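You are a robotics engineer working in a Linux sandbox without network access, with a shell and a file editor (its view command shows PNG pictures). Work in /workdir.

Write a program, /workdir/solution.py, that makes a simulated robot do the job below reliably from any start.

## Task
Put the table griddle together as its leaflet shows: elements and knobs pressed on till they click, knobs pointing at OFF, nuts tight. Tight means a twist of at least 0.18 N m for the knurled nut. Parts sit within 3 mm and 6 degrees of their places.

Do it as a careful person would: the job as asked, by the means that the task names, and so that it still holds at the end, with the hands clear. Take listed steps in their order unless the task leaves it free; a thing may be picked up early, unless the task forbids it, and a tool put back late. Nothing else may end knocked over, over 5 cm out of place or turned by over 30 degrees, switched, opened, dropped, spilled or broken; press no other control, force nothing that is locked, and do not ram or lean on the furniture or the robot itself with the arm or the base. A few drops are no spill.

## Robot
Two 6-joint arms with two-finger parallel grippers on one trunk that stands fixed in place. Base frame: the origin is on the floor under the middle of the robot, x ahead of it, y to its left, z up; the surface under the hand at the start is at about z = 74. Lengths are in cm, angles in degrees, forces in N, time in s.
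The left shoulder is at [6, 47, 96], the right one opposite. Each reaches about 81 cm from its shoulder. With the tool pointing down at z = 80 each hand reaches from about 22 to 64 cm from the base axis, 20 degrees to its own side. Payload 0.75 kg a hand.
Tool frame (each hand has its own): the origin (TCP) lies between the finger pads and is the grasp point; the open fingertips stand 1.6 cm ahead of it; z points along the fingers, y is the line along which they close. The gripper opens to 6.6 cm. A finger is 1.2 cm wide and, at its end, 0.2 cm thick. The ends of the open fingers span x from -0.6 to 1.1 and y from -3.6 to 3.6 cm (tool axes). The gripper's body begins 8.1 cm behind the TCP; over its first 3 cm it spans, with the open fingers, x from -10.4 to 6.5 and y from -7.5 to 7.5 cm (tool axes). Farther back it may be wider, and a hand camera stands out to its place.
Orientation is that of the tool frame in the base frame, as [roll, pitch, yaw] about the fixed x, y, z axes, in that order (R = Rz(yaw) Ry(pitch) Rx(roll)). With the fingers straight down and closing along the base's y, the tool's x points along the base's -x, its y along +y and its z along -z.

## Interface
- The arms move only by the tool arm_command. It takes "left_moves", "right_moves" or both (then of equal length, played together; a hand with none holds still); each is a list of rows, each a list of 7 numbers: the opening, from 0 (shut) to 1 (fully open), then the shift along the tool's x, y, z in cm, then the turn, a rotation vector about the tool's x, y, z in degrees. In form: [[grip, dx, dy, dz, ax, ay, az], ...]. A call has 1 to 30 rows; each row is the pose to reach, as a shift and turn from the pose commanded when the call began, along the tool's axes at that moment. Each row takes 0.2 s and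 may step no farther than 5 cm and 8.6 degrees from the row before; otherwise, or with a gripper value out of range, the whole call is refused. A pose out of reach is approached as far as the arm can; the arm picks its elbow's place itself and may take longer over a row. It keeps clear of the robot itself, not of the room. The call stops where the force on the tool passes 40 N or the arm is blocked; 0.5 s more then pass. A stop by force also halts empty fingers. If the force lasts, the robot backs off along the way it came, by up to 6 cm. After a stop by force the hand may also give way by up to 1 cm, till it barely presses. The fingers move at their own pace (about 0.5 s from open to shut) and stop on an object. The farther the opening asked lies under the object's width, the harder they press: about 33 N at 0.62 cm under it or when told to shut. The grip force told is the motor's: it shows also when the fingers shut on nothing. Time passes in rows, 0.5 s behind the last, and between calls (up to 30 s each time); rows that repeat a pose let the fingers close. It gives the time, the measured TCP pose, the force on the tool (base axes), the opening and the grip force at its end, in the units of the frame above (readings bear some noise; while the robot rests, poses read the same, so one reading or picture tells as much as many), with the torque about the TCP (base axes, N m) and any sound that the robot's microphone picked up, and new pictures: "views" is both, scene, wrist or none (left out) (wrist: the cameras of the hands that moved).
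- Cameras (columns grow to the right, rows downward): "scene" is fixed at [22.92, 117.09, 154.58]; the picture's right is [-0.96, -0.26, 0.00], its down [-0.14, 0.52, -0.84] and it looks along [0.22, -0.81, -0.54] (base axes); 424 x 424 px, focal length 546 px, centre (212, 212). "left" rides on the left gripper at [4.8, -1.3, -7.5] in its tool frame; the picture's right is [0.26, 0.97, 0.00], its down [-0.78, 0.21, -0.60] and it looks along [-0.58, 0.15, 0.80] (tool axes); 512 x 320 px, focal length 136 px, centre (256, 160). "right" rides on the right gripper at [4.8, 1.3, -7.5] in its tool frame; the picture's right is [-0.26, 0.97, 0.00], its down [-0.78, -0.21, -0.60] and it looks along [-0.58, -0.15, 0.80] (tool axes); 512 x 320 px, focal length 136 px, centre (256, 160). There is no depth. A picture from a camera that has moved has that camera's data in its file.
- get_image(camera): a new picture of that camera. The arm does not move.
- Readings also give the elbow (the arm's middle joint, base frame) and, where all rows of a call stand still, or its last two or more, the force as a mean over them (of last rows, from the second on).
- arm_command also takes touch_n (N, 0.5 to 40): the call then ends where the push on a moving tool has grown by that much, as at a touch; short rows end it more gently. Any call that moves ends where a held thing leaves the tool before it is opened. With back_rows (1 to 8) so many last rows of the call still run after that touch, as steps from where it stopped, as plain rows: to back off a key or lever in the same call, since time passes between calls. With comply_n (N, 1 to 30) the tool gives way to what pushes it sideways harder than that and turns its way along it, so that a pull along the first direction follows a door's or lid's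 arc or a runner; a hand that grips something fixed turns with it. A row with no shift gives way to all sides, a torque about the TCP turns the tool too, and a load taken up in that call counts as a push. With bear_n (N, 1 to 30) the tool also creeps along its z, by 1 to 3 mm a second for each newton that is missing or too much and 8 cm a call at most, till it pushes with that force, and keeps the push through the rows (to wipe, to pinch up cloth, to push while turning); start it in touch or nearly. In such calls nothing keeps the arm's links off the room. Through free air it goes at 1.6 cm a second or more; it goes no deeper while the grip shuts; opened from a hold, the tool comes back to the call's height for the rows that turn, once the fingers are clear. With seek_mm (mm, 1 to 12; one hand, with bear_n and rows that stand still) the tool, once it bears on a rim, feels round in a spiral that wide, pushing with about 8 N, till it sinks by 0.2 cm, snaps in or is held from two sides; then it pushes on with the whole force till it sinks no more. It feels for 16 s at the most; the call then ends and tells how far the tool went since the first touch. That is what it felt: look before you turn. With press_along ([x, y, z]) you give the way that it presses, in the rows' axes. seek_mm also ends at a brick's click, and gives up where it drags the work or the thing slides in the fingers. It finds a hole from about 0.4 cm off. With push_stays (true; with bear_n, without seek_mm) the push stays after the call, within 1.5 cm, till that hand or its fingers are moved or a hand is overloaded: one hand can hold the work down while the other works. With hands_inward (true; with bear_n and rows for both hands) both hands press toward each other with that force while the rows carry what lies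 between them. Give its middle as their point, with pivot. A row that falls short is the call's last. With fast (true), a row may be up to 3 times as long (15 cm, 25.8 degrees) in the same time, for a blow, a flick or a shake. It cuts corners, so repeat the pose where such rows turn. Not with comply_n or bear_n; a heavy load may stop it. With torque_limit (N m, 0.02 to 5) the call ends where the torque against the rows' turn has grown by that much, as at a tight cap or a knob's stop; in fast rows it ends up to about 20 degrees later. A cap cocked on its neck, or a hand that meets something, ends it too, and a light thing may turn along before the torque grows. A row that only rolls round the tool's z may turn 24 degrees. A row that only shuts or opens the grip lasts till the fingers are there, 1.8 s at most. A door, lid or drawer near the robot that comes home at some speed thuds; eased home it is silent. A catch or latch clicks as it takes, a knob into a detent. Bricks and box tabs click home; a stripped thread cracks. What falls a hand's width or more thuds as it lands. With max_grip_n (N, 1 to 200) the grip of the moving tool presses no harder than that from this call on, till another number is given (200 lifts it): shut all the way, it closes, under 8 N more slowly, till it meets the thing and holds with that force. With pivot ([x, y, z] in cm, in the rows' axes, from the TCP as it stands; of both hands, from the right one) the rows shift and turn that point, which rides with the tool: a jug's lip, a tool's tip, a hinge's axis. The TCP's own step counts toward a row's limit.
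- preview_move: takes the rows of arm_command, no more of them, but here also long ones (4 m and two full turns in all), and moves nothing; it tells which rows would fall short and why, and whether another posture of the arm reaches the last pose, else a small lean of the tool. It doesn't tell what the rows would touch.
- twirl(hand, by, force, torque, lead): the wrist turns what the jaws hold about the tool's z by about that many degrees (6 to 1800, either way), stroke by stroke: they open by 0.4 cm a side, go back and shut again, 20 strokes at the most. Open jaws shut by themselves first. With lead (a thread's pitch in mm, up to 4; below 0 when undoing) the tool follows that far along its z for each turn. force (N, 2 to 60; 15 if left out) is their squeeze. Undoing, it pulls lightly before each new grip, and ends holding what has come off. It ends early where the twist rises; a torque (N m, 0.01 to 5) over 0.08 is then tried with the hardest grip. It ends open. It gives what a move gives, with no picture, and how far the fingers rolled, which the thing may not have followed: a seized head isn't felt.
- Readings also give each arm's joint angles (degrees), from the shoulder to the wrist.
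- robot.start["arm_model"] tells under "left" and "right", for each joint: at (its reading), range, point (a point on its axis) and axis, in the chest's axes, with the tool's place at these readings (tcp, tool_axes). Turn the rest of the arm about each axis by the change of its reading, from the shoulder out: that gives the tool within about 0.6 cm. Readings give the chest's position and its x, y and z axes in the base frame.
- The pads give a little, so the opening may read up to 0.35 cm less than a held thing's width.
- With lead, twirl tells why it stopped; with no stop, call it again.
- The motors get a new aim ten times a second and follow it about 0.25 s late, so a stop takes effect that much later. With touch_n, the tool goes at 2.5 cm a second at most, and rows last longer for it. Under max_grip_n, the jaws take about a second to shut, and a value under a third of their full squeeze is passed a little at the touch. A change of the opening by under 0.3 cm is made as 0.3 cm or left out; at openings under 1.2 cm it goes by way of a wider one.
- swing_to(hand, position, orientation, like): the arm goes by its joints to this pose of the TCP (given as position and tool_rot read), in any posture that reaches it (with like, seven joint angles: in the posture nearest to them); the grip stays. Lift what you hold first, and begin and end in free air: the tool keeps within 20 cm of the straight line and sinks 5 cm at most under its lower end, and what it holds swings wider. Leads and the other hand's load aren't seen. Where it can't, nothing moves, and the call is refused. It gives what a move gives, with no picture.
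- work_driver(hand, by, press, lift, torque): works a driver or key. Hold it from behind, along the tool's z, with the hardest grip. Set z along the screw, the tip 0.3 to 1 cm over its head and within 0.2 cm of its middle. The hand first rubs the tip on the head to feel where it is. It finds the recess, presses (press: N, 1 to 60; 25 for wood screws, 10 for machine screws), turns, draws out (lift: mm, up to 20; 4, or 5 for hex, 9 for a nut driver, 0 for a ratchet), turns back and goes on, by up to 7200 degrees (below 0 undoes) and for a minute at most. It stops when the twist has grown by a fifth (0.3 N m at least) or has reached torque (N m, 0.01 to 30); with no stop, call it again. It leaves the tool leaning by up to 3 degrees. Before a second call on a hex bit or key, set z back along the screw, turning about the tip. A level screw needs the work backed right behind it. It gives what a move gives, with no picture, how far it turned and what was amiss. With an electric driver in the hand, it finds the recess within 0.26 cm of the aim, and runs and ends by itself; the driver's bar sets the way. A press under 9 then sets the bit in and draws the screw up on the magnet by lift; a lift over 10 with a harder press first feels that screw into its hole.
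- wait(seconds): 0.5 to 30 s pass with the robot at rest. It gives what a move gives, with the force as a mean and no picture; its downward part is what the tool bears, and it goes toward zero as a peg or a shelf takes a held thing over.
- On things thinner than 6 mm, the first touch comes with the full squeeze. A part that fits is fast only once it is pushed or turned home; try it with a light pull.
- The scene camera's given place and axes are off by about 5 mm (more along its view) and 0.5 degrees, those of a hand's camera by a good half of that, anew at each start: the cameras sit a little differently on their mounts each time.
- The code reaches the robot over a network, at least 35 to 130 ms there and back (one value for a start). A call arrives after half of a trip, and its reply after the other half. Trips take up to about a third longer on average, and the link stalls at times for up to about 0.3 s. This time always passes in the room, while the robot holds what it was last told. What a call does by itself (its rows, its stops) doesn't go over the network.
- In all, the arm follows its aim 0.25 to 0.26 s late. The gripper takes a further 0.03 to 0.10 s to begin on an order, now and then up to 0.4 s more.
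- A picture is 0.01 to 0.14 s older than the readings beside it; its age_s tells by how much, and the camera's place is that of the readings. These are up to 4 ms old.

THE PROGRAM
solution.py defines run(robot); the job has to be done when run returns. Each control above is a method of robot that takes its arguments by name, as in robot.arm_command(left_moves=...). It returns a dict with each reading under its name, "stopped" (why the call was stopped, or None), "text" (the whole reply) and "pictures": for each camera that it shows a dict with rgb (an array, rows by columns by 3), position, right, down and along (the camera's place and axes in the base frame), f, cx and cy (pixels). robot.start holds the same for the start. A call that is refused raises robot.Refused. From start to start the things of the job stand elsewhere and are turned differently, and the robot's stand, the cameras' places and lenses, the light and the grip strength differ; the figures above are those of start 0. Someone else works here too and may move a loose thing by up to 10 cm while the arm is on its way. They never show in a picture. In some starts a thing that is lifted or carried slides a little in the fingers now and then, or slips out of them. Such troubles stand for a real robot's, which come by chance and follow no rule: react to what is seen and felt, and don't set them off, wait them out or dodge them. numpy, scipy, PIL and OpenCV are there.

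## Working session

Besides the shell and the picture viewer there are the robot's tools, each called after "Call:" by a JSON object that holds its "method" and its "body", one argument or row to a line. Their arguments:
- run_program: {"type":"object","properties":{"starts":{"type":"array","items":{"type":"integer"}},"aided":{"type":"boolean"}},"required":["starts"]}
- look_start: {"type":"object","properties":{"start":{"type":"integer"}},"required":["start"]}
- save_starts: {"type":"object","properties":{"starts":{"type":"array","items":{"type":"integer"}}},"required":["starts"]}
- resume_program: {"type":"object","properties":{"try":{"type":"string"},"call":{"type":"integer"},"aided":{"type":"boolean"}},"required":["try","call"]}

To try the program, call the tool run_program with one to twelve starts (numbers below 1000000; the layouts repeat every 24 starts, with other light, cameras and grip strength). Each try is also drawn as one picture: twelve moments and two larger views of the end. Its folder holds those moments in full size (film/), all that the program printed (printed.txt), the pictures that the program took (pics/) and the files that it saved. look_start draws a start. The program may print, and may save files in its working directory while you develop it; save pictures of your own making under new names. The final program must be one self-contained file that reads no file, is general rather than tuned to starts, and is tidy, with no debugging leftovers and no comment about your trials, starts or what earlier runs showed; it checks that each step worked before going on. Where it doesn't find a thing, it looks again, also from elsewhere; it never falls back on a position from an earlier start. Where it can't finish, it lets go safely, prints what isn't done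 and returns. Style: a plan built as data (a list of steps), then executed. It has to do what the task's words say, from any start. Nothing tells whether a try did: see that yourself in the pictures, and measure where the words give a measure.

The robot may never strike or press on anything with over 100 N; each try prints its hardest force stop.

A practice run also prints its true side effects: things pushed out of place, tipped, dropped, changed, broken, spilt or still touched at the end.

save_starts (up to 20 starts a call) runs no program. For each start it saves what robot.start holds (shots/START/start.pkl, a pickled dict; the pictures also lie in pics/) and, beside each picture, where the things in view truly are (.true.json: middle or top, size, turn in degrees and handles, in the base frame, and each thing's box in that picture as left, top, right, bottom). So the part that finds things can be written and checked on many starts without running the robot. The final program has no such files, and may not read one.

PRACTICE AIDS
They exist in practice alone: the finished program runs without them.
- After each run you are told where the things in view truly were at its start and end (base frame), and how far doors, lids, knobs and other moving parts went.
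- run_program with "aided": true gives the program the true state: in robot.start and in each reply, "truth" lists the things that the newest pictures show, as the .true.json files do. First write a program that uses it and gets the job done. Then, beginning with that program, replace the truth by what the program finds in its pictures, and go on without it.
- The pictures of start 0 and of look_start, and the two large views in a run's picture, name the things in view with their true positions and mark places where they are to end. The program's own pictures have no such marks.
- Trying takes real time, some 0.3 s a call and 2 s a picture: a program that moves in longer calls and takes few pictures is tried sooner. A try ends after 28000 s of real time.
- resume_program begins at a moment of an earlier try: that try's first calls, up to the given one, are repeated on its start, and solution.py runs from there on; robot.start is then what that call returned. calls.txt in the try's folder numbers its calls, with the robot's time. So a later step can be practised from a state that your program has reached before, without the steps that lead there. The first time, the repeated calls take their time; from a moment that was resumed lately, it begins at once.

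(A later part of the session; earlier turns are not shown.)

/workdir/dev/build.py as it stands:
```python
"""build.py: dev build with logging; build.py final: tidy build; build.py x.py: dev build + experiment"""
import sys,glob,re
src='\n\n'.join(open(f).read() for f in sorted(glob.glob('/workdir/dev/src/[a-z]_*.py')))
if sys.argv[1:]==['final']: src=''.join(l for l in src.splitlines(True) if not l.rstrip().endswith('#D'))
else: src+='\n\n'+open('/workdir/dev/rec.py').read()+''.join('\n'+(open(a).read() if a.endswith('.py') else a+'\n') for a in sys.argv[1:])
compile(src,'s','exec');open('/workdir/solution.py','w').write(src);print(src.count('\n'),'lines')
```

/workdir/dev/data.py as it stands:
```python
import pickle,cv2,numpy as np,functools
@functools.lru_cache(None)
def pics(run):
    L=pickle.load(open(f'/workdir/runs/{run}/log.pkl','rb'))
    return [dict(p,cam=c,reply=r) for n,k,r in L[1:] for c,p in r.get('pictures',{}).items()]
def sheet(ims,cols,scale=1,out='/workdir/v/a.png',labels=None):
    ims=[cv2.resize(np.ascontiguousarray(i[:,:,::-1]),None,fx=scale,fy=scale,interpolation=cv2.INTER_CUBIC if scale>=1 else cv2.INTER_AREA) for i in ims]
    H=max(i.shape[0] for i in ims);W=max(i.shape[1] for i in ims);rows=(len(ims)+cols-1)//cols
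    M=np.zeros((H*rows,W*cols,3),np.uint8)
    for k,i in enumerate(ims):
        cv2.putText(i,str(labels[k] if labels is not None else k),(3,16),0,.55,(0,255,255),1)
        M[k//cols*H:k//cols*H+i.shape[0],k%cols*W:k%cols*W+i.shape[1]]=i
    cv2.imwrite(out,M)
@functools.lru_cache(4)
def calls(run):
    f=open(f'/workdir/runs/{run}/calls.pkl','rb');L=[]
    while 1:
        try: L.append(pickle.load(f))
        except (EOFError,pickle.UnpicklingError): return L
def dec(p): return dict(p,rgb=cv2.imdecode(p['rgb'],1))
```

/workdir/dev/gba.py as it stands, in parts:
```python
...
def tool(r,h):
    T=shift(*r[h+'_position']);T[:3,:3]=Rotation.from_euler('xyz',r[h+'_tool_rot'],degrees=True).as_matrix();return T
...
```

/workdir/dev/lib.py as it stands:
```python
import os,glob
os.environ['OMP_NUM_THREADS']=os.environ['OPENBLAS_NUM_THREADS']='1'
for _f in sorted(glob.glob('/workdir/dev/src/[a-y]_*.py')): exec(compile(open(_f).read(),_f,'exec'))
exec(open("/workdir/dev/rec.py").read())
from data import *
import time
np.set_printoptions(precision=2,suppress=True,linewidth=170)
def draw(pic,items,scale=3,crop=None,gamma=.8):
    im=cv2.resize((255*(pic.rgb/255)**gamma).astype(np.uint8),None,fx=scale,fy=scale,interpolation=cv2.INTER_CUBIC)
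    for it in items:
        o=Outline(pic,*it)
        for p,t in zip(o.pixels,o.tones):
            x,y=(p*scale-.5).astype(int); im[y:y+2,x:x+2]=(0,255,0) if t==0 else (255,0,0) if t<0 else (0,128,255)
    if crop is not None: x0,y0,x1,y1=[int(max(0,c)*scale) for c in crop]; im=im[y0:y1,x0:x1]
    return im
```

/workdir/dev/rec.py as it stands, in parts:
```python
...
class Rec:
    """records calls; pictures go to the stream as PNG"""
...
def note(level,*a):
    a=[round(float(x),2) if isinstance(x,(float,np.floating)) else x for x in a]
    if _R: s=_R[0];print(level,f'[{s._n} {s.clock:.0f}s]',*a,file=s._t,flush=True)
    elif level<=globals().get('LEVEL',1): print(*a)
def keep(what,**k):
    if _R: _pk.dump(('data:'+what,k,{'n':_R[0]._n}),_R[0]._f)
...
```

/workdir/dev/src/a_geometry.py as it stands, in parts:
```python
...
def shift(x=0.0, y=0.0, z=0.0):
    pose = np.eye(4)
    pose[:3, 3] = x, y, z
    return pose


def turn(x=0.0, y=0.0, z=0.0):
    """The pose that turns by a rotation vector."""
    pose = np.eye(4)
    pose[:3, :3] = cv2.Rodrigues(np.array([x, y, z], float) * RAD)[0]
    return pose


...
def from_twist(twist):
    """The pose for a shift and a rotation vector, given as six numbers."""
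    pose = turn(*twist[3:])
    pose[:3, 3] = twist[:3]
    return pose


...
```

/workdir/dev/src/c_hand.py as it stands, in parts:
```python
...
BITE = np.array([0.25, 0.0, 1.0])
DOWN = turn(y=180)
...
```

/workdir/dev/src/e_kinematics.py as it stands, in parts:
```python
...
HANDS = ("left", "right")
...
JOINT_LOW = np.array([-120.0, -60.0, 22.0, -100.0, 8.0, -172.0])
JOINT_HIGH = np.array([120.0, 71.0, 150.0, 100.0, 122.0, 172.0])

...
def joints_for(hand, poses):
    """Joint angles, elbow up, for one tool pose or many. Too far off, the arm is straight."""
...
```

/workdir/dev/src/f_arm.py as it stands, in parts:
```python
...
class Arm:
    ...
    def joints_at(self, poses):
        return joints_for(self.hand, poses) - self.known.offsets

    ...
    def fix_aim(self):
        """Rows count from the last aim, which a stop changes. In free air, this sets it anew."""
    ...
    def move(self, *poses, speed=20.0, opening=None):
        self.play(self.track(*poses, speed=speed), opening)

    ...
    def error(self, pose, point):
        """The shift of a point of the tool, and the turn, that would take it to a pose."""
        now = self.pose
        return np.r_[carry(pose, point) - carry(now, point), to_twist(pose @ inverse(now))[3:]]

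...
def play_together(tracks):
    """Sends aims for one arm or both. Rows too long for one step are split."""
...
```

```bash
cd /workdir/runs; for s in 24 5 14; do grep '^1' 010_start$s/log.txt | sed -n '12,33p' | cut -d']' -f2- | cut -c1-100; done; sed -n '20,42p' 010_start24/log.txt | sed 's/  */ /g'
```

```text
 settle 0 8 [-0.09  0.13 -0.19  0.78  0.78 -0.14]
 settle 1 8 [ 0.07 -0.15  0.14 -0.35 -1.29 -0.33]
 settle 2 7 [-0.02  0.03 -0.04  0.7  -0.52 -0.09]
    probe [ 0.22 -0.09  0.43  0.24 -0.91  0.3 ]
 settle 3 8 [-0.1   0.2  -0.05  1.28  0.34  0.01]
    probe [ 0.05 -0.19 -0.09  0.41 -0.02  0.  ]
 settle 4 8 [ 0.09 -0.08 -0.04  0.15 -0.49 -0.03]
    probe [ 0.12 -0.07  0.45 -0.   -0.62  0.07]
 settle 5 8 [ 0.21 -0.06  0.08 -0.61 -0.51  0.1 ]
    probe [ 0.01 -0.02 -0.11 -0.76 -0.02  0.03]
 [[-0.25, 0.47, -0.08, -0.25, 0.02, -0.13], [0.18, 2.44, 0.67, 0.09, 0.45, 0.04]]
 settle 0 8 [ 0.12 -0.04 -0.02 -0.1   0.35  0.3 ]
 settle 1 1 [-0.    0.03  0.   -0.02  0.28 -0.1 ]
 settle 2 6 [-0.02 -0.01 -0.08 -0.47  0.53 -0.1 ]
    probe [-0.17 -0.17 -0.54 -0.7   0.72  0.2 ]
 settle 3 8 [ 0.04  0.04 -0.06  0.29 -0.12 -0.2 ]
    probe [ 0.01 -0.08 -0.17 -0.37  0.18 -0.  ]
 settle 4 8 [-0.03 -0.09 -0.49  0.   -0.   -0.2 ]
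    probe [-0.02 -0.08 -0.07 -0.38  0.32  0.  ]
 settle 5 4 [ 0.02  0.01  0.02  0.21  0.09 -0.  ]
    probe [ 0.07  0.    0.05 -0.16  0.27  0.3 ]
 [[-0.1, 0.46, -0.13, -0.25, -0.36, -0.21], [0.1, 2.35, 0.6, 0.3, 0.29, 0.11]]
 settle 0 4 [ 0.   -0.02  0.03  0.35  0.05  0.07]
 settle 1 8 [ 0.04 -0.08  0.02  0.5   1.27 -0.05]
 settle 2 8 [ 0.04 -0.09  0.12 -0.22 -0.67 -0.17]
    probe [-0.03  0.08  0.06 -0.14 -0.61  0.34]
 settle 3 4 [ 0.01 -0.03  0.06  0.06 -0.07  0.43]
    probe [-0.02 -0.02 -0.12  0.43  0.11  0.07]
 settle 4 5 [-0.    0.02 -0.05  0.62  0.03  0.04]
    probe [-0.03 -0.08  0.45  0.04 -0.21  0.17]
 settle 5 8 [ 0.07  0.01  0.03  1.08 -0.19  0.01]
    probe [-0.    0.   -0.17  0.76  0.02  0.47]
 [[-0.25, 0.23, 0.83, -0.12, -0.48, -0.45], [0.13, 2.41, 1.2, 0.36, -0.35, 0.06]]
 settle 0 8 [ 0.09 -0.13  0.01  0.08 -0.06 -0.1 ]
 settle 1 7 [-0.01  0.01  0.03 -0.18  0.41  0.2 ]
 settle 2 7 [ 0.02  0.01 -0.03 -0.85  0.85  0.1 ]
    probe [-0.1  -0.14 -0.29 -1.22  1.03  0.1 ]
 settle 3 6 [ 0.01  0.01  0.01  0.22 -0.05  0.2 ]
    probe [ 0.04 -0.02 -0.2   0.38 -0.32 -0.1 ]
 settle 4 8 [ 0.03 -0.01 -0.12  0.46 -0.39 -0.  ]
    probe [-0.14 -0.17 -0.3   0.22 -0.05 -0.3 ]
 settle 5 5 [ 0.02 -0.03 -0.    0.83 -0.57  0.2 ]
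    probe [-0.03  0.03 -0.06  0.35  0.1  -0.2 ]
 [[-0.1, 0.72, -0.07, 0.05, -0.31, -0.05], [0.1, 2.38, 0.29, 0.27, 0.35, 0.2]]
 settle 0 4 [-0.    0.    0.01 -0.08 -0.06 -0.1 ]
 settle 1 8 [ 0.14 -0.06  0.21 -1.36 -0.4   0.  ]
 settle 2 2 [ 0.   -0.    0.05 -0.92 -0.77  0.2 ]
    probe [-0.1   0.11  0.22 -0.12 -0.47  0.  ]
 settle 3 8 [-0.19  0.25 -0.3   0.54  0.45 -0.1 ]
    probe [ 0.1  -0.03 -0.06  0.46  0.38  0.4 ]
 settle 4 7 [ 0.01 -0.01 -0.03 -0.26  0.15  0.2 ]
    probe [-0.09  0.1  -0.29 -0.32  0.22  0.16]
 settle 5 8 [-0.01  0.05  0.03 -0.66 -0.31  0.03]
    probe [ 0.04 -0.05 -0.14 -1.1  -0.55  0.  ]
 [[-0.25, 0.59, -0.37, -0.24, -0.33, -0.03], [0.17, 2.4, 0.89, 0.07, 0.56, 0.06]]
 settle 0 5 [ 0.01 -0.01 -0.02  0.42  0.04  0.1 ]
 settle 1 8 [ 0.04 -0.   -0.03 -0.63  0.66  0.  ]
 settle 2 8 [-0.19 -0.12 -0.2   0.05  0.22 -0.2 ]
    probe [-0.13 -0.16 -0.11 -0.31  0.26  0.1 ]
 settle 3 8 [-0.17 -0.04 -0.23  0.35  0.1   0.1 ]
    probe [-0.04 -0.15 -0.19  0.49 -0.67 -0.2 ]
 settle 4 2 [-0.01 -0.02  0.01  0.61 -0.51 -0.1 ]
    probe [-0.    0.13  0.39  0.36 -0.04 -0.1 ]
 settle 5 8 [ 0.1   0.12 -0.03  0.98 -0.69 -0.  ]
    probe [ 0.03  0.17  0.48  0.72 -0.08 -0.  ]
 [[-0.2, 0.37, -0.35, -0.23, 0.21, -0.15], [0.1, 1.98, 0.59, 0.17, 0.54, 0.03]]
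3 [23 30s] nudge [ 0. -0.19 0. 0. -0.17 -0.1 ] miss [ 0. 0.02 -0.13 -0.21 0.07 -0.14] lag [0.1 2.21 0.34 0.05 0.12 0.13] err [ 0.03 0.07 -0.04 1.2 0.75 -0.2 ]
3 [24 31s] nudge [0. 0. 0.07 0.2 0. 0.15] miss [-0.03 -0.3 0.18 0.2 -0.36 -0.08] lag [ 0.07 1.91 0.52 0. -0.24 -0.14] err [-0.1 0.04 -0.2 1.25 1.31 -0. ]
1 [24 31s] settle 2 8 [-0.1 0.04 -0.2 1.25 1.31 -0. ]
3 [25 32s] nudge [ 0. 0.85 0. -0.13 -0.17 0.03] miss [ 0.02 -0.33 0.12 -0.08 -0.47 -0.06] lag [ 0.09 0.04 0.64 0.27 -0.35 -0.2 ] err [-0.1 0.13 -0.25 1.38 1.16 -0.1 ]
1 [25 32s] probe [-0.1 0.13 -0.25 1.38 1.16 -0.1 ]
3 [26 33s] nudge [ 0. 0.9 -2.39 0.43 3.09 0. ] miss [-0.01 -0.1 -0.21 -0.1 -0.2 0.11] lag [ 0.08 0.28 1.11 -0.11 -0.43 -0.09] err [-0.09 0.16 -0.21 0.34 0.68 0.1 ]
3 [27 34s] nudge [ 0. 0.22 0. 0.11 0.38 -0.12] miss [-0.02 0.02 -0.23 0.11 0.21 0.05] lag [ 0.06 0.29 0.88 -0. -0.23 0.17] err [-0.03 0.01 -0.1 -0.24 0.45 0.1 ]
3 [28 35s] nudge [ 0. 0.1 0. -0.05 0.03 -0.09] miss [ 0.01 -0.02 0.06 -0.25 -0.06 0.07] lag [ 0.07 0.27 0.94 0.1 -0.33 0.24] err [ 0.06 0.05 0.01 -0.13 0.15 0. ]
3 [29 36s] nudge [ 0. 0. 0. 0.23 0. -0.05] miss [-0.01 0.12 -0.18 -0.22 0.16 0.04] lag [ 0.06 0.39 0.76 -0.28 -0.17 0.33] err [ 0.06 0.06 0.03 -0.21 0.09 0. ]
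3 [30 37s] nudge [ 0. 0. -0.06 0.24 0.09 -0.05] miss [ 0.01 0.05 -0.14 0.06 0.05 0.1 ] lag [ 0.08 0.44 0.97 -0.26 -0.3 0.47] err [-0.05 0.01 -0.02 -0.4 0.32 0.1 ]
3 [31 38s] nudge [ 0. 0.02 0. -0.09 0.1 -0.08] miss [-0.03 -0.04 0.03 -0.11 -0. -0.5 ] lag [ 0.05 0.24 1. -0.04 -0.31 -0.02] err [ 0.05 0.04 -0.02 -0.35 0.1 -0.5 ]
3 [32 39s] nudge [ 0. 0.03 -0.02 0.18 0. 0.46] miss [ 0.03 0.2 -0.17 0.13 0.26 -0.09] lag [ 0.08 0.41 0.83 -0.16 -0.05 -0.29] err [-0.03 -0.09 0.1 -0.77 0.14 -0.1 ]
3 [33 40s] nudge [ 0. 0. -0.19 -0.22 0.12 0.15] miss [ 0.01 0.01 0.16 0.23 -0.11 0.06] lag [ 0.09 0.42 1.02 0.22 -0.42 -0.23] err [-0.04 -0.09 0.1 -0.77 0.14 0.1 ]
1 [33 40s] settle 3 8 [-0.04 -0.09 0.1 -0.77 0.14 0.1 ]
3 [34 41s] nudge [ 0. 0.52 0. -0.24 -0.39 -0.05] miss [-0.05 -0.31 -0.08 -0.18 -0.13 -0. ] lag [ 0.04 0.07 0.94 0.09 -0.05 0.05] err [-0.02 0.18 -0.34 -0.21 0.09 0. ]
1 [34 41s] probe [-0.02 0.18 -0.34 -0.21 0.09 0. ]
3 [35 42s] nudge [ 0. 0. -0.5 -0.37 0.99 0.09] miss [ 0.03 0.29 -0.17 -0.12 0.3 0.44] lag [ 0.07 0.35 0.9 0.15 -0.15 0.2 ] err [ 0.07 -0.05 0.19 -0.58 -0.87 0.4 ]
3 [36 43s] nudge [ 0. 0. -0.36 0.05 0.24 -0.41] miss [-0.02 -0.06 0.06 -0.06 0.02 0.09] lag [ 0.05 0.29 0.99 -0.2 -0.17 0.32] err [ 0.05 0.01 -0.02 -0.5 -0.81 0.1 ]
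3 [37 44s] nudge [ 0. 0.06 -0.08 0.12 0. -0.12] miss [ 0. 0.12 -0.27 -0.12 0.17 0.13] lag [ 0.05 0.41 0.71 -0.37 0. 0.44] err [-0. 0.06 -0.03 -0.5 -0.81 0.1 ]
3 [38 45s] nudge [ 0. 0.03 0. 0.11 0.1 -0.12] miss [ 0.02 0.03 -0.01 0.4 -0.06 -0.46] lag [ 0.07 0.41 0.7 -0.02 -0.24 0.01] err [-0.14 -0.09 0.02 -0.89 -0.49 -0.4 ]
3 [39 46s] nudge [ 0. 0. 0. -0.45 0.06 0.49] miss [-0.02 -0.01 0.03 0.15 0.02 -0.25] lag [ 0.05 0.4 0.74 0.37 -0.22 -0.24] err [-0.01 -0.03 0.03 -0.78 -0.79 -0.2 ]
3 [40 47s] nudge [ 0. 0. -0.04 -0.09 0. 0.22] miss [ 0.02 0.09 -0.08 -0.21 0.14 0.06] lag [ 0.07 0.49 0.68 0.16 -0.08 -0.18] err [ 0.06 0.02 0.04 -0.66 -1.08 -0. ]
3 [41 48s] nudge [ 0. 0. -0.07 0.16 0. -0.03] miss [-0.01 -0.01 0.11 -0.16 -0.03 0.02] lag [ 0.06 0.48 0.8 -0.27 -0.11 0.08] err [ 0.07 0.02 0.05 -0.66 -1.08 -0. ]
```

```bash
cd /workdir/dev; sed -i 's/120.0, 71.0, 150.0/120.0, 69.3, 150.0/' src/e_kinematics.py; cat > t.py <<'E'
from gba import *
L=calls('010_start24');h='left';A=None
for n,k,r in L[:48]:
    if n=='swing_to' and k['hand']==h: A=shift(*k['position']);A[:3,:3]=Rotation.from_euler('xyz',k['orientation'],True).as_matrix()
    if n=='arm_command' and h+'_moves' in k: A=A@from_twist(np.array(k[h+'_moves'][-1][1:]))
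    if r['n']>21:
        q=np.delete(r[h+'_joint angles'],2)*(-1,1,1,-1,1,-1)
        print(r['n'],joints_for(h,A),q,joints_for(h,tool(r,h))-q)
E
python t.py
```

```text
22 [-48.82  41.73  60.53  -0.29  74.37   1.41] [-48.7  43.8  60.8  -0.   74.5   1.4] [-0.02 -0.13  0.2  -0.03 -0.17 -0.01]
23 [-48.82  41.29  60.53  -0.29  74.12   1.02] [-48.7  43.5  60.9  -0.2  74.3   1.2] [-0.02 -0.   -0.03 -0.04 -0.06 -0.05]
24 [-48.82  41.29  60.6    0.16  74.12   1.35] [-48.7  43.2  61.1   0.1  73.9   1.3] [-0.04 -0.    0.02  0.07 -0.02 -0.09]
25 [-48.82  43.67  60.6   -0.31  73.59   1.38] [-48.7  43.7  61.2  -0.1  73.3   1.3] [-0.03  0.02  0.04  0.06 -0.05 -0.12]
26 [-48.82  44.25  57.52   0.4   76.57   1.38] [-48.7  44.6  58.6   0.3  76.2   1.4] [-0.03 -0.08  0.03 -0.01 -0.07 -0.1 ]
27 [-48.82  44.47  57.52   0.51  76.95   1.05] [-48.7  44.8  58.3   0.5  76.8   1.3] [-0.05 -0.04  0.11  0.01 -0.08 -0.07]
28 [-48.82  44.57  57.52   0.1   77.01   0.97] [-48.7  45.   58.3   0.2  76.8   1.3] [-0.04 -0.16  0.17  0.01 -0.11 -0.09]
29 [-48.82  44.57  57.52   0.49  77.01   0.88] [-48.7  45.   58.3   0.2  76.8   1.3] [-0.05 -0.04 -0.01  0.01  0.05 -0.1 ]
30 [-48.82  44.57  57.12   0.78  77.28   0.78] [-48.7  45.   58.1   0.5  77.    1.3] [-0.04  0.01 -0.01  0.02 -0.02 -0.06]
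31 [-48.82  44.76  57.12   0.35  77.38   0.68] [-48.7  45.   58.1   0.3  77.2   0.8] [-0.07 -0.    0.02  0.01 -0.12 -0.14]
32 [-48.82  44.82  57.1    0.78  77.38   1.32] [-48.7  45.3  57.8   0.7  77.4   1.1] [-0.03 -0.07  0.12 -0.07 -0.07 -0.07]
33 [-48.82  44.82  56.87   0.4   77.76   1.47] [-48.7  45.3  57.8   0.7  77.4   1.2] [-0.02 -0.06  0.1  -0.07 -0.06  0.04]
34 [-48.82  45.39  56.87   0.12  76.87   1.14] [-48.8  45.5  57.8   0.2  76.9   1.2] [ 0.03 -0.05  0.01  0.01 -0.07 -0.02]
35 [-48.82  45.39  56.25  -0.42  78.27   1.51] [-48.8  45.7  57.2  -0.3  78.1   1.7] [ 0.06  0.04 -0.05  0.02  0.02  0.01]
36 [-48.82  45.39  55.86  -0.09  78.55   1.07] [-48.8  45.7  56.7  -0.3  78.5   1.5] [ 0.03 -0.02  0.15  0.02 -0.12 -0.11]
37 [-48.82  45.45  55.79   0.08  78.55   0.95] [-48.8  45.9  56.5  -0.3  78.6   1.5] [ 0.04 -0.05  0.    0.02 -0.05 -0.11]
38 [-48.82  45.5   55.79   0.24  78.83   0.8 ] [-48.8  46.   56.4   0.3  78.7   0.8] [ 0.06 -0.09  0.09 -0.08 -0.11  0.01]
39 [-48.82  45.5   55.79  -0.46  78.89   1.29] [-48.8  46.   56.4  -0.1  78.8   1.1] [ 0.03 -0.09  0.12  0.02 -0.13 -0.05]
40 [-48.82  45.5   55.72  -0.54  78.89   1.51] [-48.8  46.   56.4  -0.4  78.9   1.4] [ 0.05 -0.01  0.    0.02 -0.09 -0.07]
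41 [-48.82  45.5   55.64  -0.11  78.89   1.24] [-48.8  46.   56.4  -0.4  78.9   1.4] [ 0.04 -0.02  0.05  0.02 -0.12 -0.08]
42 [-48.82  45.5   55.53   0.13  79.03   1.15] [-48.8  46.   56.3  -0.   78.9   1.4] [ 0.03 -0.01  0.08  0.03 -0.07 -0.08]
43 [-48.82  43.09  58.21  -0.37  76.     1.04] [-48.8  45.3  58.4  -0.3  76.3   1.2] [ 0.03 -0.03  0.01 -0.01 -0.08 -0.  ]
44 [-48.82  43.09  56.8    0.18  77.88   1.04] [-48.8  45.   58.    0.1  77.5   1.2] [ 0.04  0.03 -0.04  0.01 -0.09 -0.09]
45 [-48.82  45.52  56.44  -0.21  77.88   1.38] [-48.8  45.6  57.7  -0.1  77.4   1.2] [ 0.03  0.03 -0.03  0.01  0.01 -0.05]
46 [-58.47  48.53  48.44   3.26  61.6   -9.44] [-58.3  48.8  49.5   2.9  61.8  -9.2] [ 0.01  0.08 -0.09 -0.01 -0.01  0.04]
47 [-58.75  48.53  51.1    3.26  59.81  -9.75] [-58.5  48.9  51.1   3.2  60.2  -9.7] [-0.02 -0.07  0.1   0.09 -0.1  -0.05]
```

```bash
cd /workdir/dev; cat > x_stair.py <<'E'
def run(robot):
    robot=Rec(robot);arms=[Arm(robot,h) for h in HANDS]
    for a in arms: a.fix_aim();a.move(shift(55,25*a.side,92)@turn(z=-24*a.side)@DOWN)
    for js,sts in (((0,1),(.06,.22)),((3,2),(.1,.15)),((5,4),(.12,.12))):
        for k,d in enumerate([1]*14+[0,0]+[-1]*16+[0,0]+[1]*14):
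            play_together({a:[a.aim+np.eye(6)[j]*st*d] for a,j,st in zip(arms,js,sts)})
            for a,j in zip(arms,js): keep('s',j=j,aim=a.aim,q=a.joints)
E
python build.py x_stair.py
```

```text
1092 lines
```

Call:
{"method": "run_program", "body": {
  "starts": [24],
  "aided": true
}}

```text
start 24: the program ran to its end; ended at 124 s after 148 calls; force stops 0; side effects: none; picture: runs/011_start24/film.png
truly, at the start (base frame, cm): griddle base middle [54.6, 4.5, 77.5], turned -93.0 degrees; long splash guard middle [44.6, -33.0, 77.7], turned 0.0 degrees; grease cup middle [34.1, -10.6, 75.4], turned -49.0 degrees; ceramic rest middle [60.4, -23.4, 74.6], turned -99.0 degrees; ribbed plate middle [40.1, 30.3, 75.3], turned -90.0 degrees; lock pin middle [30.9, -19.2, 75.5], turned -19.0 degrees; side handle middle [36.7, 42.8, 74.7], turned 61.0 degrees; short splash guard middle [36.9, -36.2, 77.7], turned 0.0 degrees; ceramic rest middle [67.7, -20.9, 74.6], turned 11.0 degrees; flat plate middle [54.3, 34.0, 75.3], turned -88.0 degrees; lock pin middle [39.9, 2.9, 75.5], turned -13.0 degrees; side handle middle [78.0, 41.7, 74.7], turned 113.0 degrees; short splash guard middle [52.3, -36.2, 77.7], turned 0.0 degrees; heating element middle [39.1, -22.0, 74.7], turned -90.0 degrees; knurled nut middle [64.1, 40.1, 74.6], turned -107.0 degrees; heating element middle [51.3, -24.0, 74.7], turned -97.0 degrees
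truly, at the end (base frame, cm): griddle base middle [54.6, 4.5, 77.5], turned -93.0 degrees; long splash guard middle [44.6, -33.0, 77.7], turned 0.0 degrees; grease cup middle [34.1, -10.6, 75.4], turned -49.0 degrees; ceramic rest middle [60.4, -23.4, 74.6], turned -99.0 degrees; ribbed plate middle [40.1, 30.3, 75.3], turned -90.0 degrees; lock pin middle [30.9, -19.2, 75.5], turned -19.0 degrees; side handle middle [36.7, 42.8, 74.7], turned 61.0 degrees; short splash guard middle [36.9, -36.2, 77.7], turned 0.0 degrees; ceramic rest middle [67.7, -20.9, 74.6], turned 11.0 degrees; flat plate middle [54.3, 34.0, 75.3], turned -88.0 degrees; lock pin middle [39.9, 2.9, 75.5], turned -13.0 degrees; side handle middle [78.0, 41.7, 74.7], turned 113.0 degrees; short splash guard middle [52.3, -36.2, 77.7], turned 0.0 degrees; heating element middle [39.1, -22.0, 74.7], turned -90.0 degrees; knurled nut middle [64.1, 40.1, 74.6], turned -107.0 degrees; heating element middle [51.3, -24.0, 74.7], turned -97.0 degrees
```

```bash
cd /workdir/dev; python -c "import matplotlib" ; cat > t.py <<'E'
from lib import *
L=[k for n,k,r in calls('011_start24') if n=='data:s'];ims=[]
for j in range(6):
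    A=np.array([k['aim'] for k in L if k['j']==j]);Q=np.array([k['q'] for k in L if k['j']==j])
    im=np.full((300,500,3),255,np.uint8);a=A[:,j]-A[0,j];q=Q[:,j]-A[0,j];lo=min(a.min(),q.min(),-.3)-.1;hi=max(a.max(),q.max())+.1
    def pl(v,c,t=1):
        P=np.c_[np.arange(len(v))*10+10,290-(v-lo)/(hi-lo)*280].astype(np.int32);cv2.polylines(im,[P],False,c,t)
    for y in np.arange(-2,6,.5): pl(np.full(48,y),(225,225,225))
    for i in range(6):
        if i!=j: pl(Q[:,i]-Q[0,i],(150,200,150))
    pl(a,(0,0,255),2);pl(q,(255,0,0),2);ims.append(im)
sheet(ims,2)
E
python t.py
```

```text
Traceback (most recent call last):
  File "<string>", line 1, in <module>
    import matplotlib
ModuleNotFoundError: No module named 'matplotlib'
```

View /workdir/v/a.png

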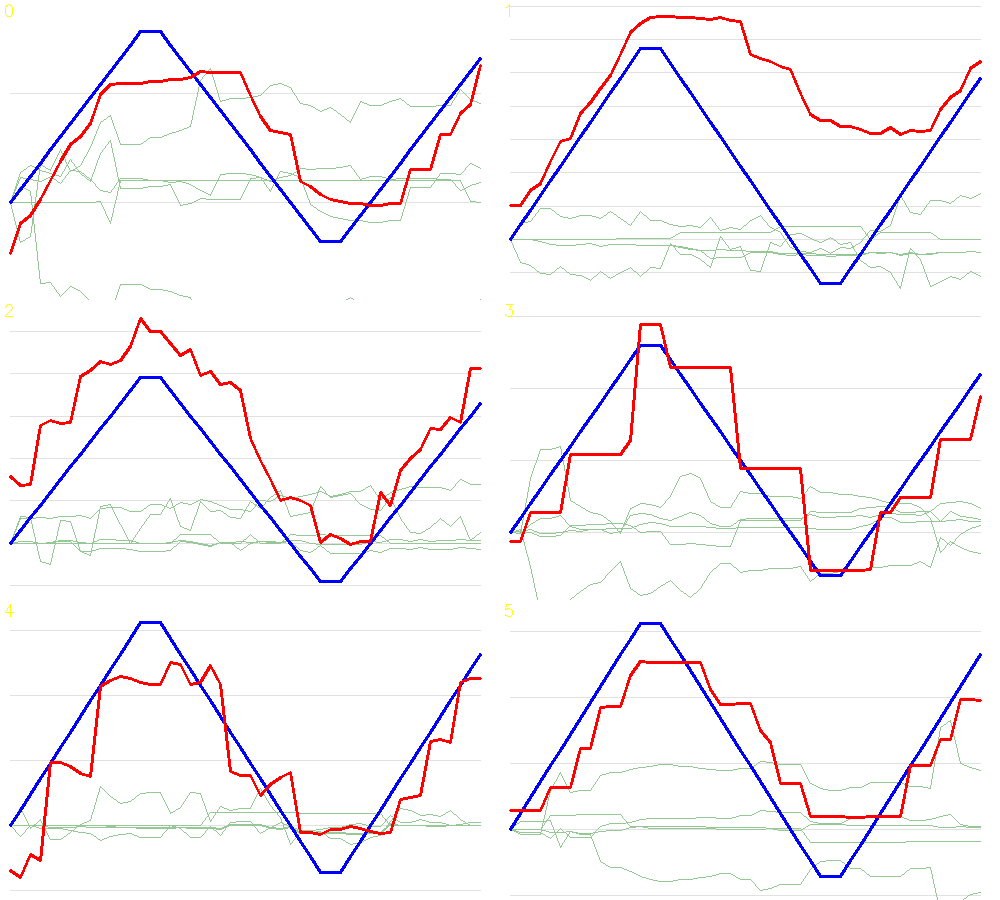

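```bash
cd /workdir/dev; cat > x_dith.py <<'E'
def run(robot):
    robot=Rec(robot);arms=[Arm(robot,h) for h in HANDS];rng=np.random.default_rng(1)
    T={a:shift(55,25*a.side,88)@turn(z=-24*a.side)@DOWN for a in arms}
    for a in arms: a.fix_aim();a.move(T[a])
    A=np.array([.4,1.3,.9,.7,.7,.6])
    V={'appr':[-1.5,-1.5,-1,-.6,-.3,-.1,0],'step':[-1.5,-1.5,-1.5,0,0],'decay':[(-1)**k*x for k,x in enumerate(np.linspace(1.5,0,14))],'big':[(-1)**k*x for k,x in enumerate(np.linspace(3,0,14))],
       'slow':[(-1)**(k//2)*x for k,x in enumerate(np.linspace(1.3,0,20))],'const':[1,-1,1,-1,1,-1,.5,0]}
    for name,v in V.items():
        E={a:[] for a in arms}
        for k in range(10):
            G={a:shift(*rng.normal(size=3)*.15)@T[a] for a in arms}
            play_together({a:[a.joints_at(G[a])+A*x for x in v] for a in arms})
            for a in arms: E[a].append(np.r_[a.error(G[a],BITE)[:3]@turn(z=-24*a.side)[:3,:3],a.joints-a.aim])
        for a in arms: note(0,name,np.std(E[a],axis=0),np.mean(E[a],axis=0)[3:])
E
python build.py x_dith.py
```

```text
1099 lines
```

Call:
{"method": "run_program", "body": {
  "starts": [24,5],
  "aided": true
}}

```text
start 24: the program ran to its end; ended at 208 s after 64 calls; force stops 0; side effects: none; picture: runs/012_start24/film.png
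truly, at the start (base frame, cm): griddle base middle [54.6, 4.5, 77.5], turned -93.0 degrees; long splash guard middle [44.6, -33.0, 77.7], turned 0.0 degrees; grease cup middle [34.1, -10.6, 75.4], turned -49.0 degrees; ceramic rest middle [60.4, -23.4, 74.6], turned -99.0 degrees; ribbed plate middle [40.1, 30.3, 75.3], turned -90.0 degrees; lock pin middle [30.9, -19.2, 75.5], turned -19.0 degrees; side handle middle [36.7, 42.8, 74.7], turned 61.0 degrees; short splash guard middle [36.9, -36.2, 77.7], turned 0.0 degrees; ceramic rest middle [67.7, -20.9, 74.6], turned 11.0 degrees; flat plate middle [54.3, 34.0, 75.3], turned -88.0 degrees; lock pin middle [39.9, 2.9, 75.5], turned -13.0 degrees; side handle middle [78.0, 41.7, 74.7], turned 113.0 degrees; short splash guard middle [52.3, -36.2, 77.7], turned 0.0 degrees; heating element middle [39.1, -22.0, 74.7], turned -90.0 degrees; knurled nut middle [64.1, 40.1, 74.6], turned -107.0 degrees; heating element middle [51.3, -24.0, 74.7], turned -97.0 degrees
truly, at the end (base frame, cm): griddle base middle [54.6, 4.5, 77.5], turned -93.0 degrees; long splash guard middle [44.6, -33.0, 77.7], turned 0.0 degrees; grease cup middle [34.1, -10.6, 75.4], turned -49.0 degrees; ceramic rest middle [60.4, -23.4, 74.6], turned -99.0 degrees; ribbed plate middle [40.1, 30.3, 75.3], turned -90.0 degrees; lock pin middle [30.9, -19.2, 75.5], turned -19.0 degrees; side handle middle [36.7, 42.8, 74.7], turned 61.0 degrees; short splash guard middle [36.9, -36.2, 77.7], turned 0.0 degrees; ceramic rest middle [67.7, -20.9, 74.6], turned 11.0 degrees; flat plate middle [54.3, 34.0, 75.3], turned -88.0 degrees; lock pin middle [39.9, 2.9, 75.5], turned -13.0 degrees; side handle middle [78.0, 41.7, 74.7], turned 113.0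 degrees; short splash guard middle [52.3, -36.2, 77.7], turned 0.0 degrees; heating element middle [39.1, -22.0, 74.7], turned -90.0 degrees; knurled nut middle [64.1, 40.1, 74.6], turned -107.0 degrees; heating element middle [51.3, -24.0, 74.7], turned -97.0 degrees

start 5: the program ran to its end; ended at 208 s after 64 calls; force stops 0; side effects: none; picture: runs/012_start5/film.png
truly, at the start (base frame, cm): griddle base middle [49.7, -10.2, 77.5], turned -90.0 degrees; long splash guard middle [40.6, -46.3, 77.7], turned -1.0 degrees; grease cup middle [34.9, -27.1, 75.4], turned -83.0 degrees; ceramic rest middle [62.2, -37.5, 74.6], turned -158.0 degrees; ribbed plate middle [33.8, 17.0, 75.3], turned -91.0 degrees; lock pin middle [41.6, -37.1, 75.5], turned -62.0 degrees; side handle middle [33.0, 26.7, 74.7], turned -89.0 degrees; short splash guard middle [32.9, -49.3, 77.7], turned -1.0 degrees; ceramic rest middle [71.0, -45.1, 74.6], turned 46.0 degrees; flat plate middle [49.7, 19.1, 75.3], turned -82.0 degrees; lock pin middle [33.4, -8.3, 75.5], turned 40.0 degrees; side handle middle [68.5, 18.8, 74.7], turned 0.0 degrees; short splash guard middle [48.3, -49.6, 77.7], turned -1.0 degrees; heating element middle [32.2, -37.5, 74.7], turned 10.0 degrees; knurled nut middle [43.4, 29.5, 74.6], turned -87.0 degrees; heating element middle [50.0, -34.5, 74.7], turned -91.0 degrees
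truly, at the end (base frame, cm): griddle base middle [49.7, -10.2, 77.5], turned -90.0 degrees; long splash guard middle [40.6, -46.3, 77.7], turned -1.0 degrees; grease cup middle [34.9, -27.1, 75.4], turned -83.0 degrees; ceramic rest middle [62.2, -37.5, 74.6], turned -158.0 degrees; ribbed plate middle [33.8, 17.0, 75.3], turned -91.0 degrees; lock pin middle [41.6, -37.1, 75.5], turned -62.0 degrees; side handle middle [33.0, 26.7, 74.7], turned -89.0 degrees; short splash guard middle [32.9, -49.3, 77.7], turned -1.0 degrees; ceramic rest middle [71.0, -45.1, 74.6], turned 46.0 degrees; flat plate middle [49.7, 19.1, 75.3], turned -82.0 degrees; lock pin middle [33.4, -8.3, 75.5], turned 40.0 degrees; side handle middle [68.5, 18.8, 74.7], turned 0.0 degrees; short splash guard middle [48.3, -49.6, 77.7], turned -1.0 degrees; heating element middle [32.2, -37.5, 74.7], turned 10.0 degrees; knurled nut middle [43.4, 29.5, 74.6], turned -87.0 degrees; heating element middle [50.0, -34.5, 74.7], turned -91.0 degrees
```

```bash
cd /workdir/runs; cat 012_start*/log.txt | cut -d']' -f2-
```

```text
 appr [0.06 0.03 0.05 0.05 0.13 0.24 0.1  0.15 0.1 ] [-0.15  0.42  0.18 -0.11 -0.12 -0.14]
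 appr [0.09 0.03 0.12 0.07 0.1  0.23 0.11 0.21 0.15] [-0.16  0.46  0.31 -0.11 -0.2  -0.18]
 step [0.13 0.09 0.14 0.1  0.24 0.52 0.14 0.31 0.15] [-0.14  0.36  0.18 -0.15 -0.07 -0.07]
 step [0.06 0.11 0.12 0.12 0.16 0.31 0.05 0.22 0.11] [-0.14  0.49 -0.14 -0.19 -0.   -0.12]
 decay [0.12 0.06 0.22 0.06 0.16 0.29 0.07 0.28 0.09] [-0.03  1.26  0.22  0.07  0.19  0.06]
 decay [0.08 0.05 0.1  0.04 0.12 0.14 0.06 0.16 0.1 ] [ 0.02  1.39  0.44  0.03 -0.   -0.08]
 big [0.07 0.07 0.12 0.07 0.11 0.29 0.06 0.19 0.16] [-0.    1.29  0.25  0.07  0.15  0.  ]
 big [0.09 0.11 0.21 0.1  0.22 0.34 0.05 0.24 0.13] [ 0.01  1.18  0.31  0.06  0.12 -0.04]
 slow [0.05 0.07 0.12 0.07 0.16 0.22 0.08 0.22 0.12] [ 0.02  1.24  0.39  0.1   0.13 -0.04]
 slow [0.08 0.06 0.17 0.06 0.16 0.25 0.04 0.25 0.07] [-0.03  1.26  0.36 -0.03 -0.04  0.  ]
 const [0.14 0.09 0.27 0.09 0.2  0.39 0.09 0.26 0.13] [0.01 1.39 0.24 0.06 0.18 0.01]
 const [0.12 0.08 0.2  0.09 0.27 0.4  0.05 0.23 0.1 ] [-0.04  1.03  0.64  0.03  0.03 -0.08]
 appr [0.06 0.04 0.1  0.07 0.14 0.16 0.1  0.2  0.12] [-0.07  0.39  0.25 -0.15 -0.16 -0.06]
 appr [0.07 0.04 0.09 0.05 0.1  0.16 0.07 0.17 0.17] [-0.14  0.37  0.19 -0.13 -0.12 -0.15]
 step [0.09 0.06 0.08 0.07 0.14 0.3  0.09 0.19 0.09] [-0.1   0.3   0.27 -0.06 -0.2  -0.19]
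 step [0.07 0.05 0.09 0.09 0.13 0.25 0.14 0.17 0.12] [-0.09  0.28  0.31 -0.11 -0.27 -0.07]
 decay [0.06 0.04 0.13 0.04 0.13 0.15 0.05 0.15 0.1 ] [-0.03  1.18  0.51  0.03  0.08 -0.03]
 decay [0.06 0.03 0.15 0.05 0.17 0.15 0.06 0.14 0.05] [ 0.    1.28  0.32 -0.01  0.17  0.06]
 big [0.05 0.04 0.11 0.06 0.13 0.17 0.07 0.14 0.12] [ 0.02  1.17  0.54  0.    0.02 -0.03]
 big [0.05 0.06 0.12 0.08 0.15 0.14 0.05 0.1  0.11] [-0.    1.24  0.49 -0.01  0.06  0.04]
 slow [0.06 0.05 0.15 0.06 0.19 0.14 0.12 0.19 0.07] [-0.01  1.23  0.45  0.06 -0.07 -0.03]
 slow [0.05 0.03 0.11 0.05 0.1  0.17 0.05 0.1  0.1 ] [ 0.03  1.29  0.43 -0.    0.11 -0.  ]
 const [0.06 0.06 0.18 0.05 0.19 0.15 0.05 0.13 0.09] [-0.07  1.23  0.56  0.04  0.06 -0.1 ]
 const [0.06 0.04 0.15 0.05 0.17 0.17 0.05 0.19 0.1 ] [ 0.01  1.43  0.44 -0.   -0.01  0.  ]
```

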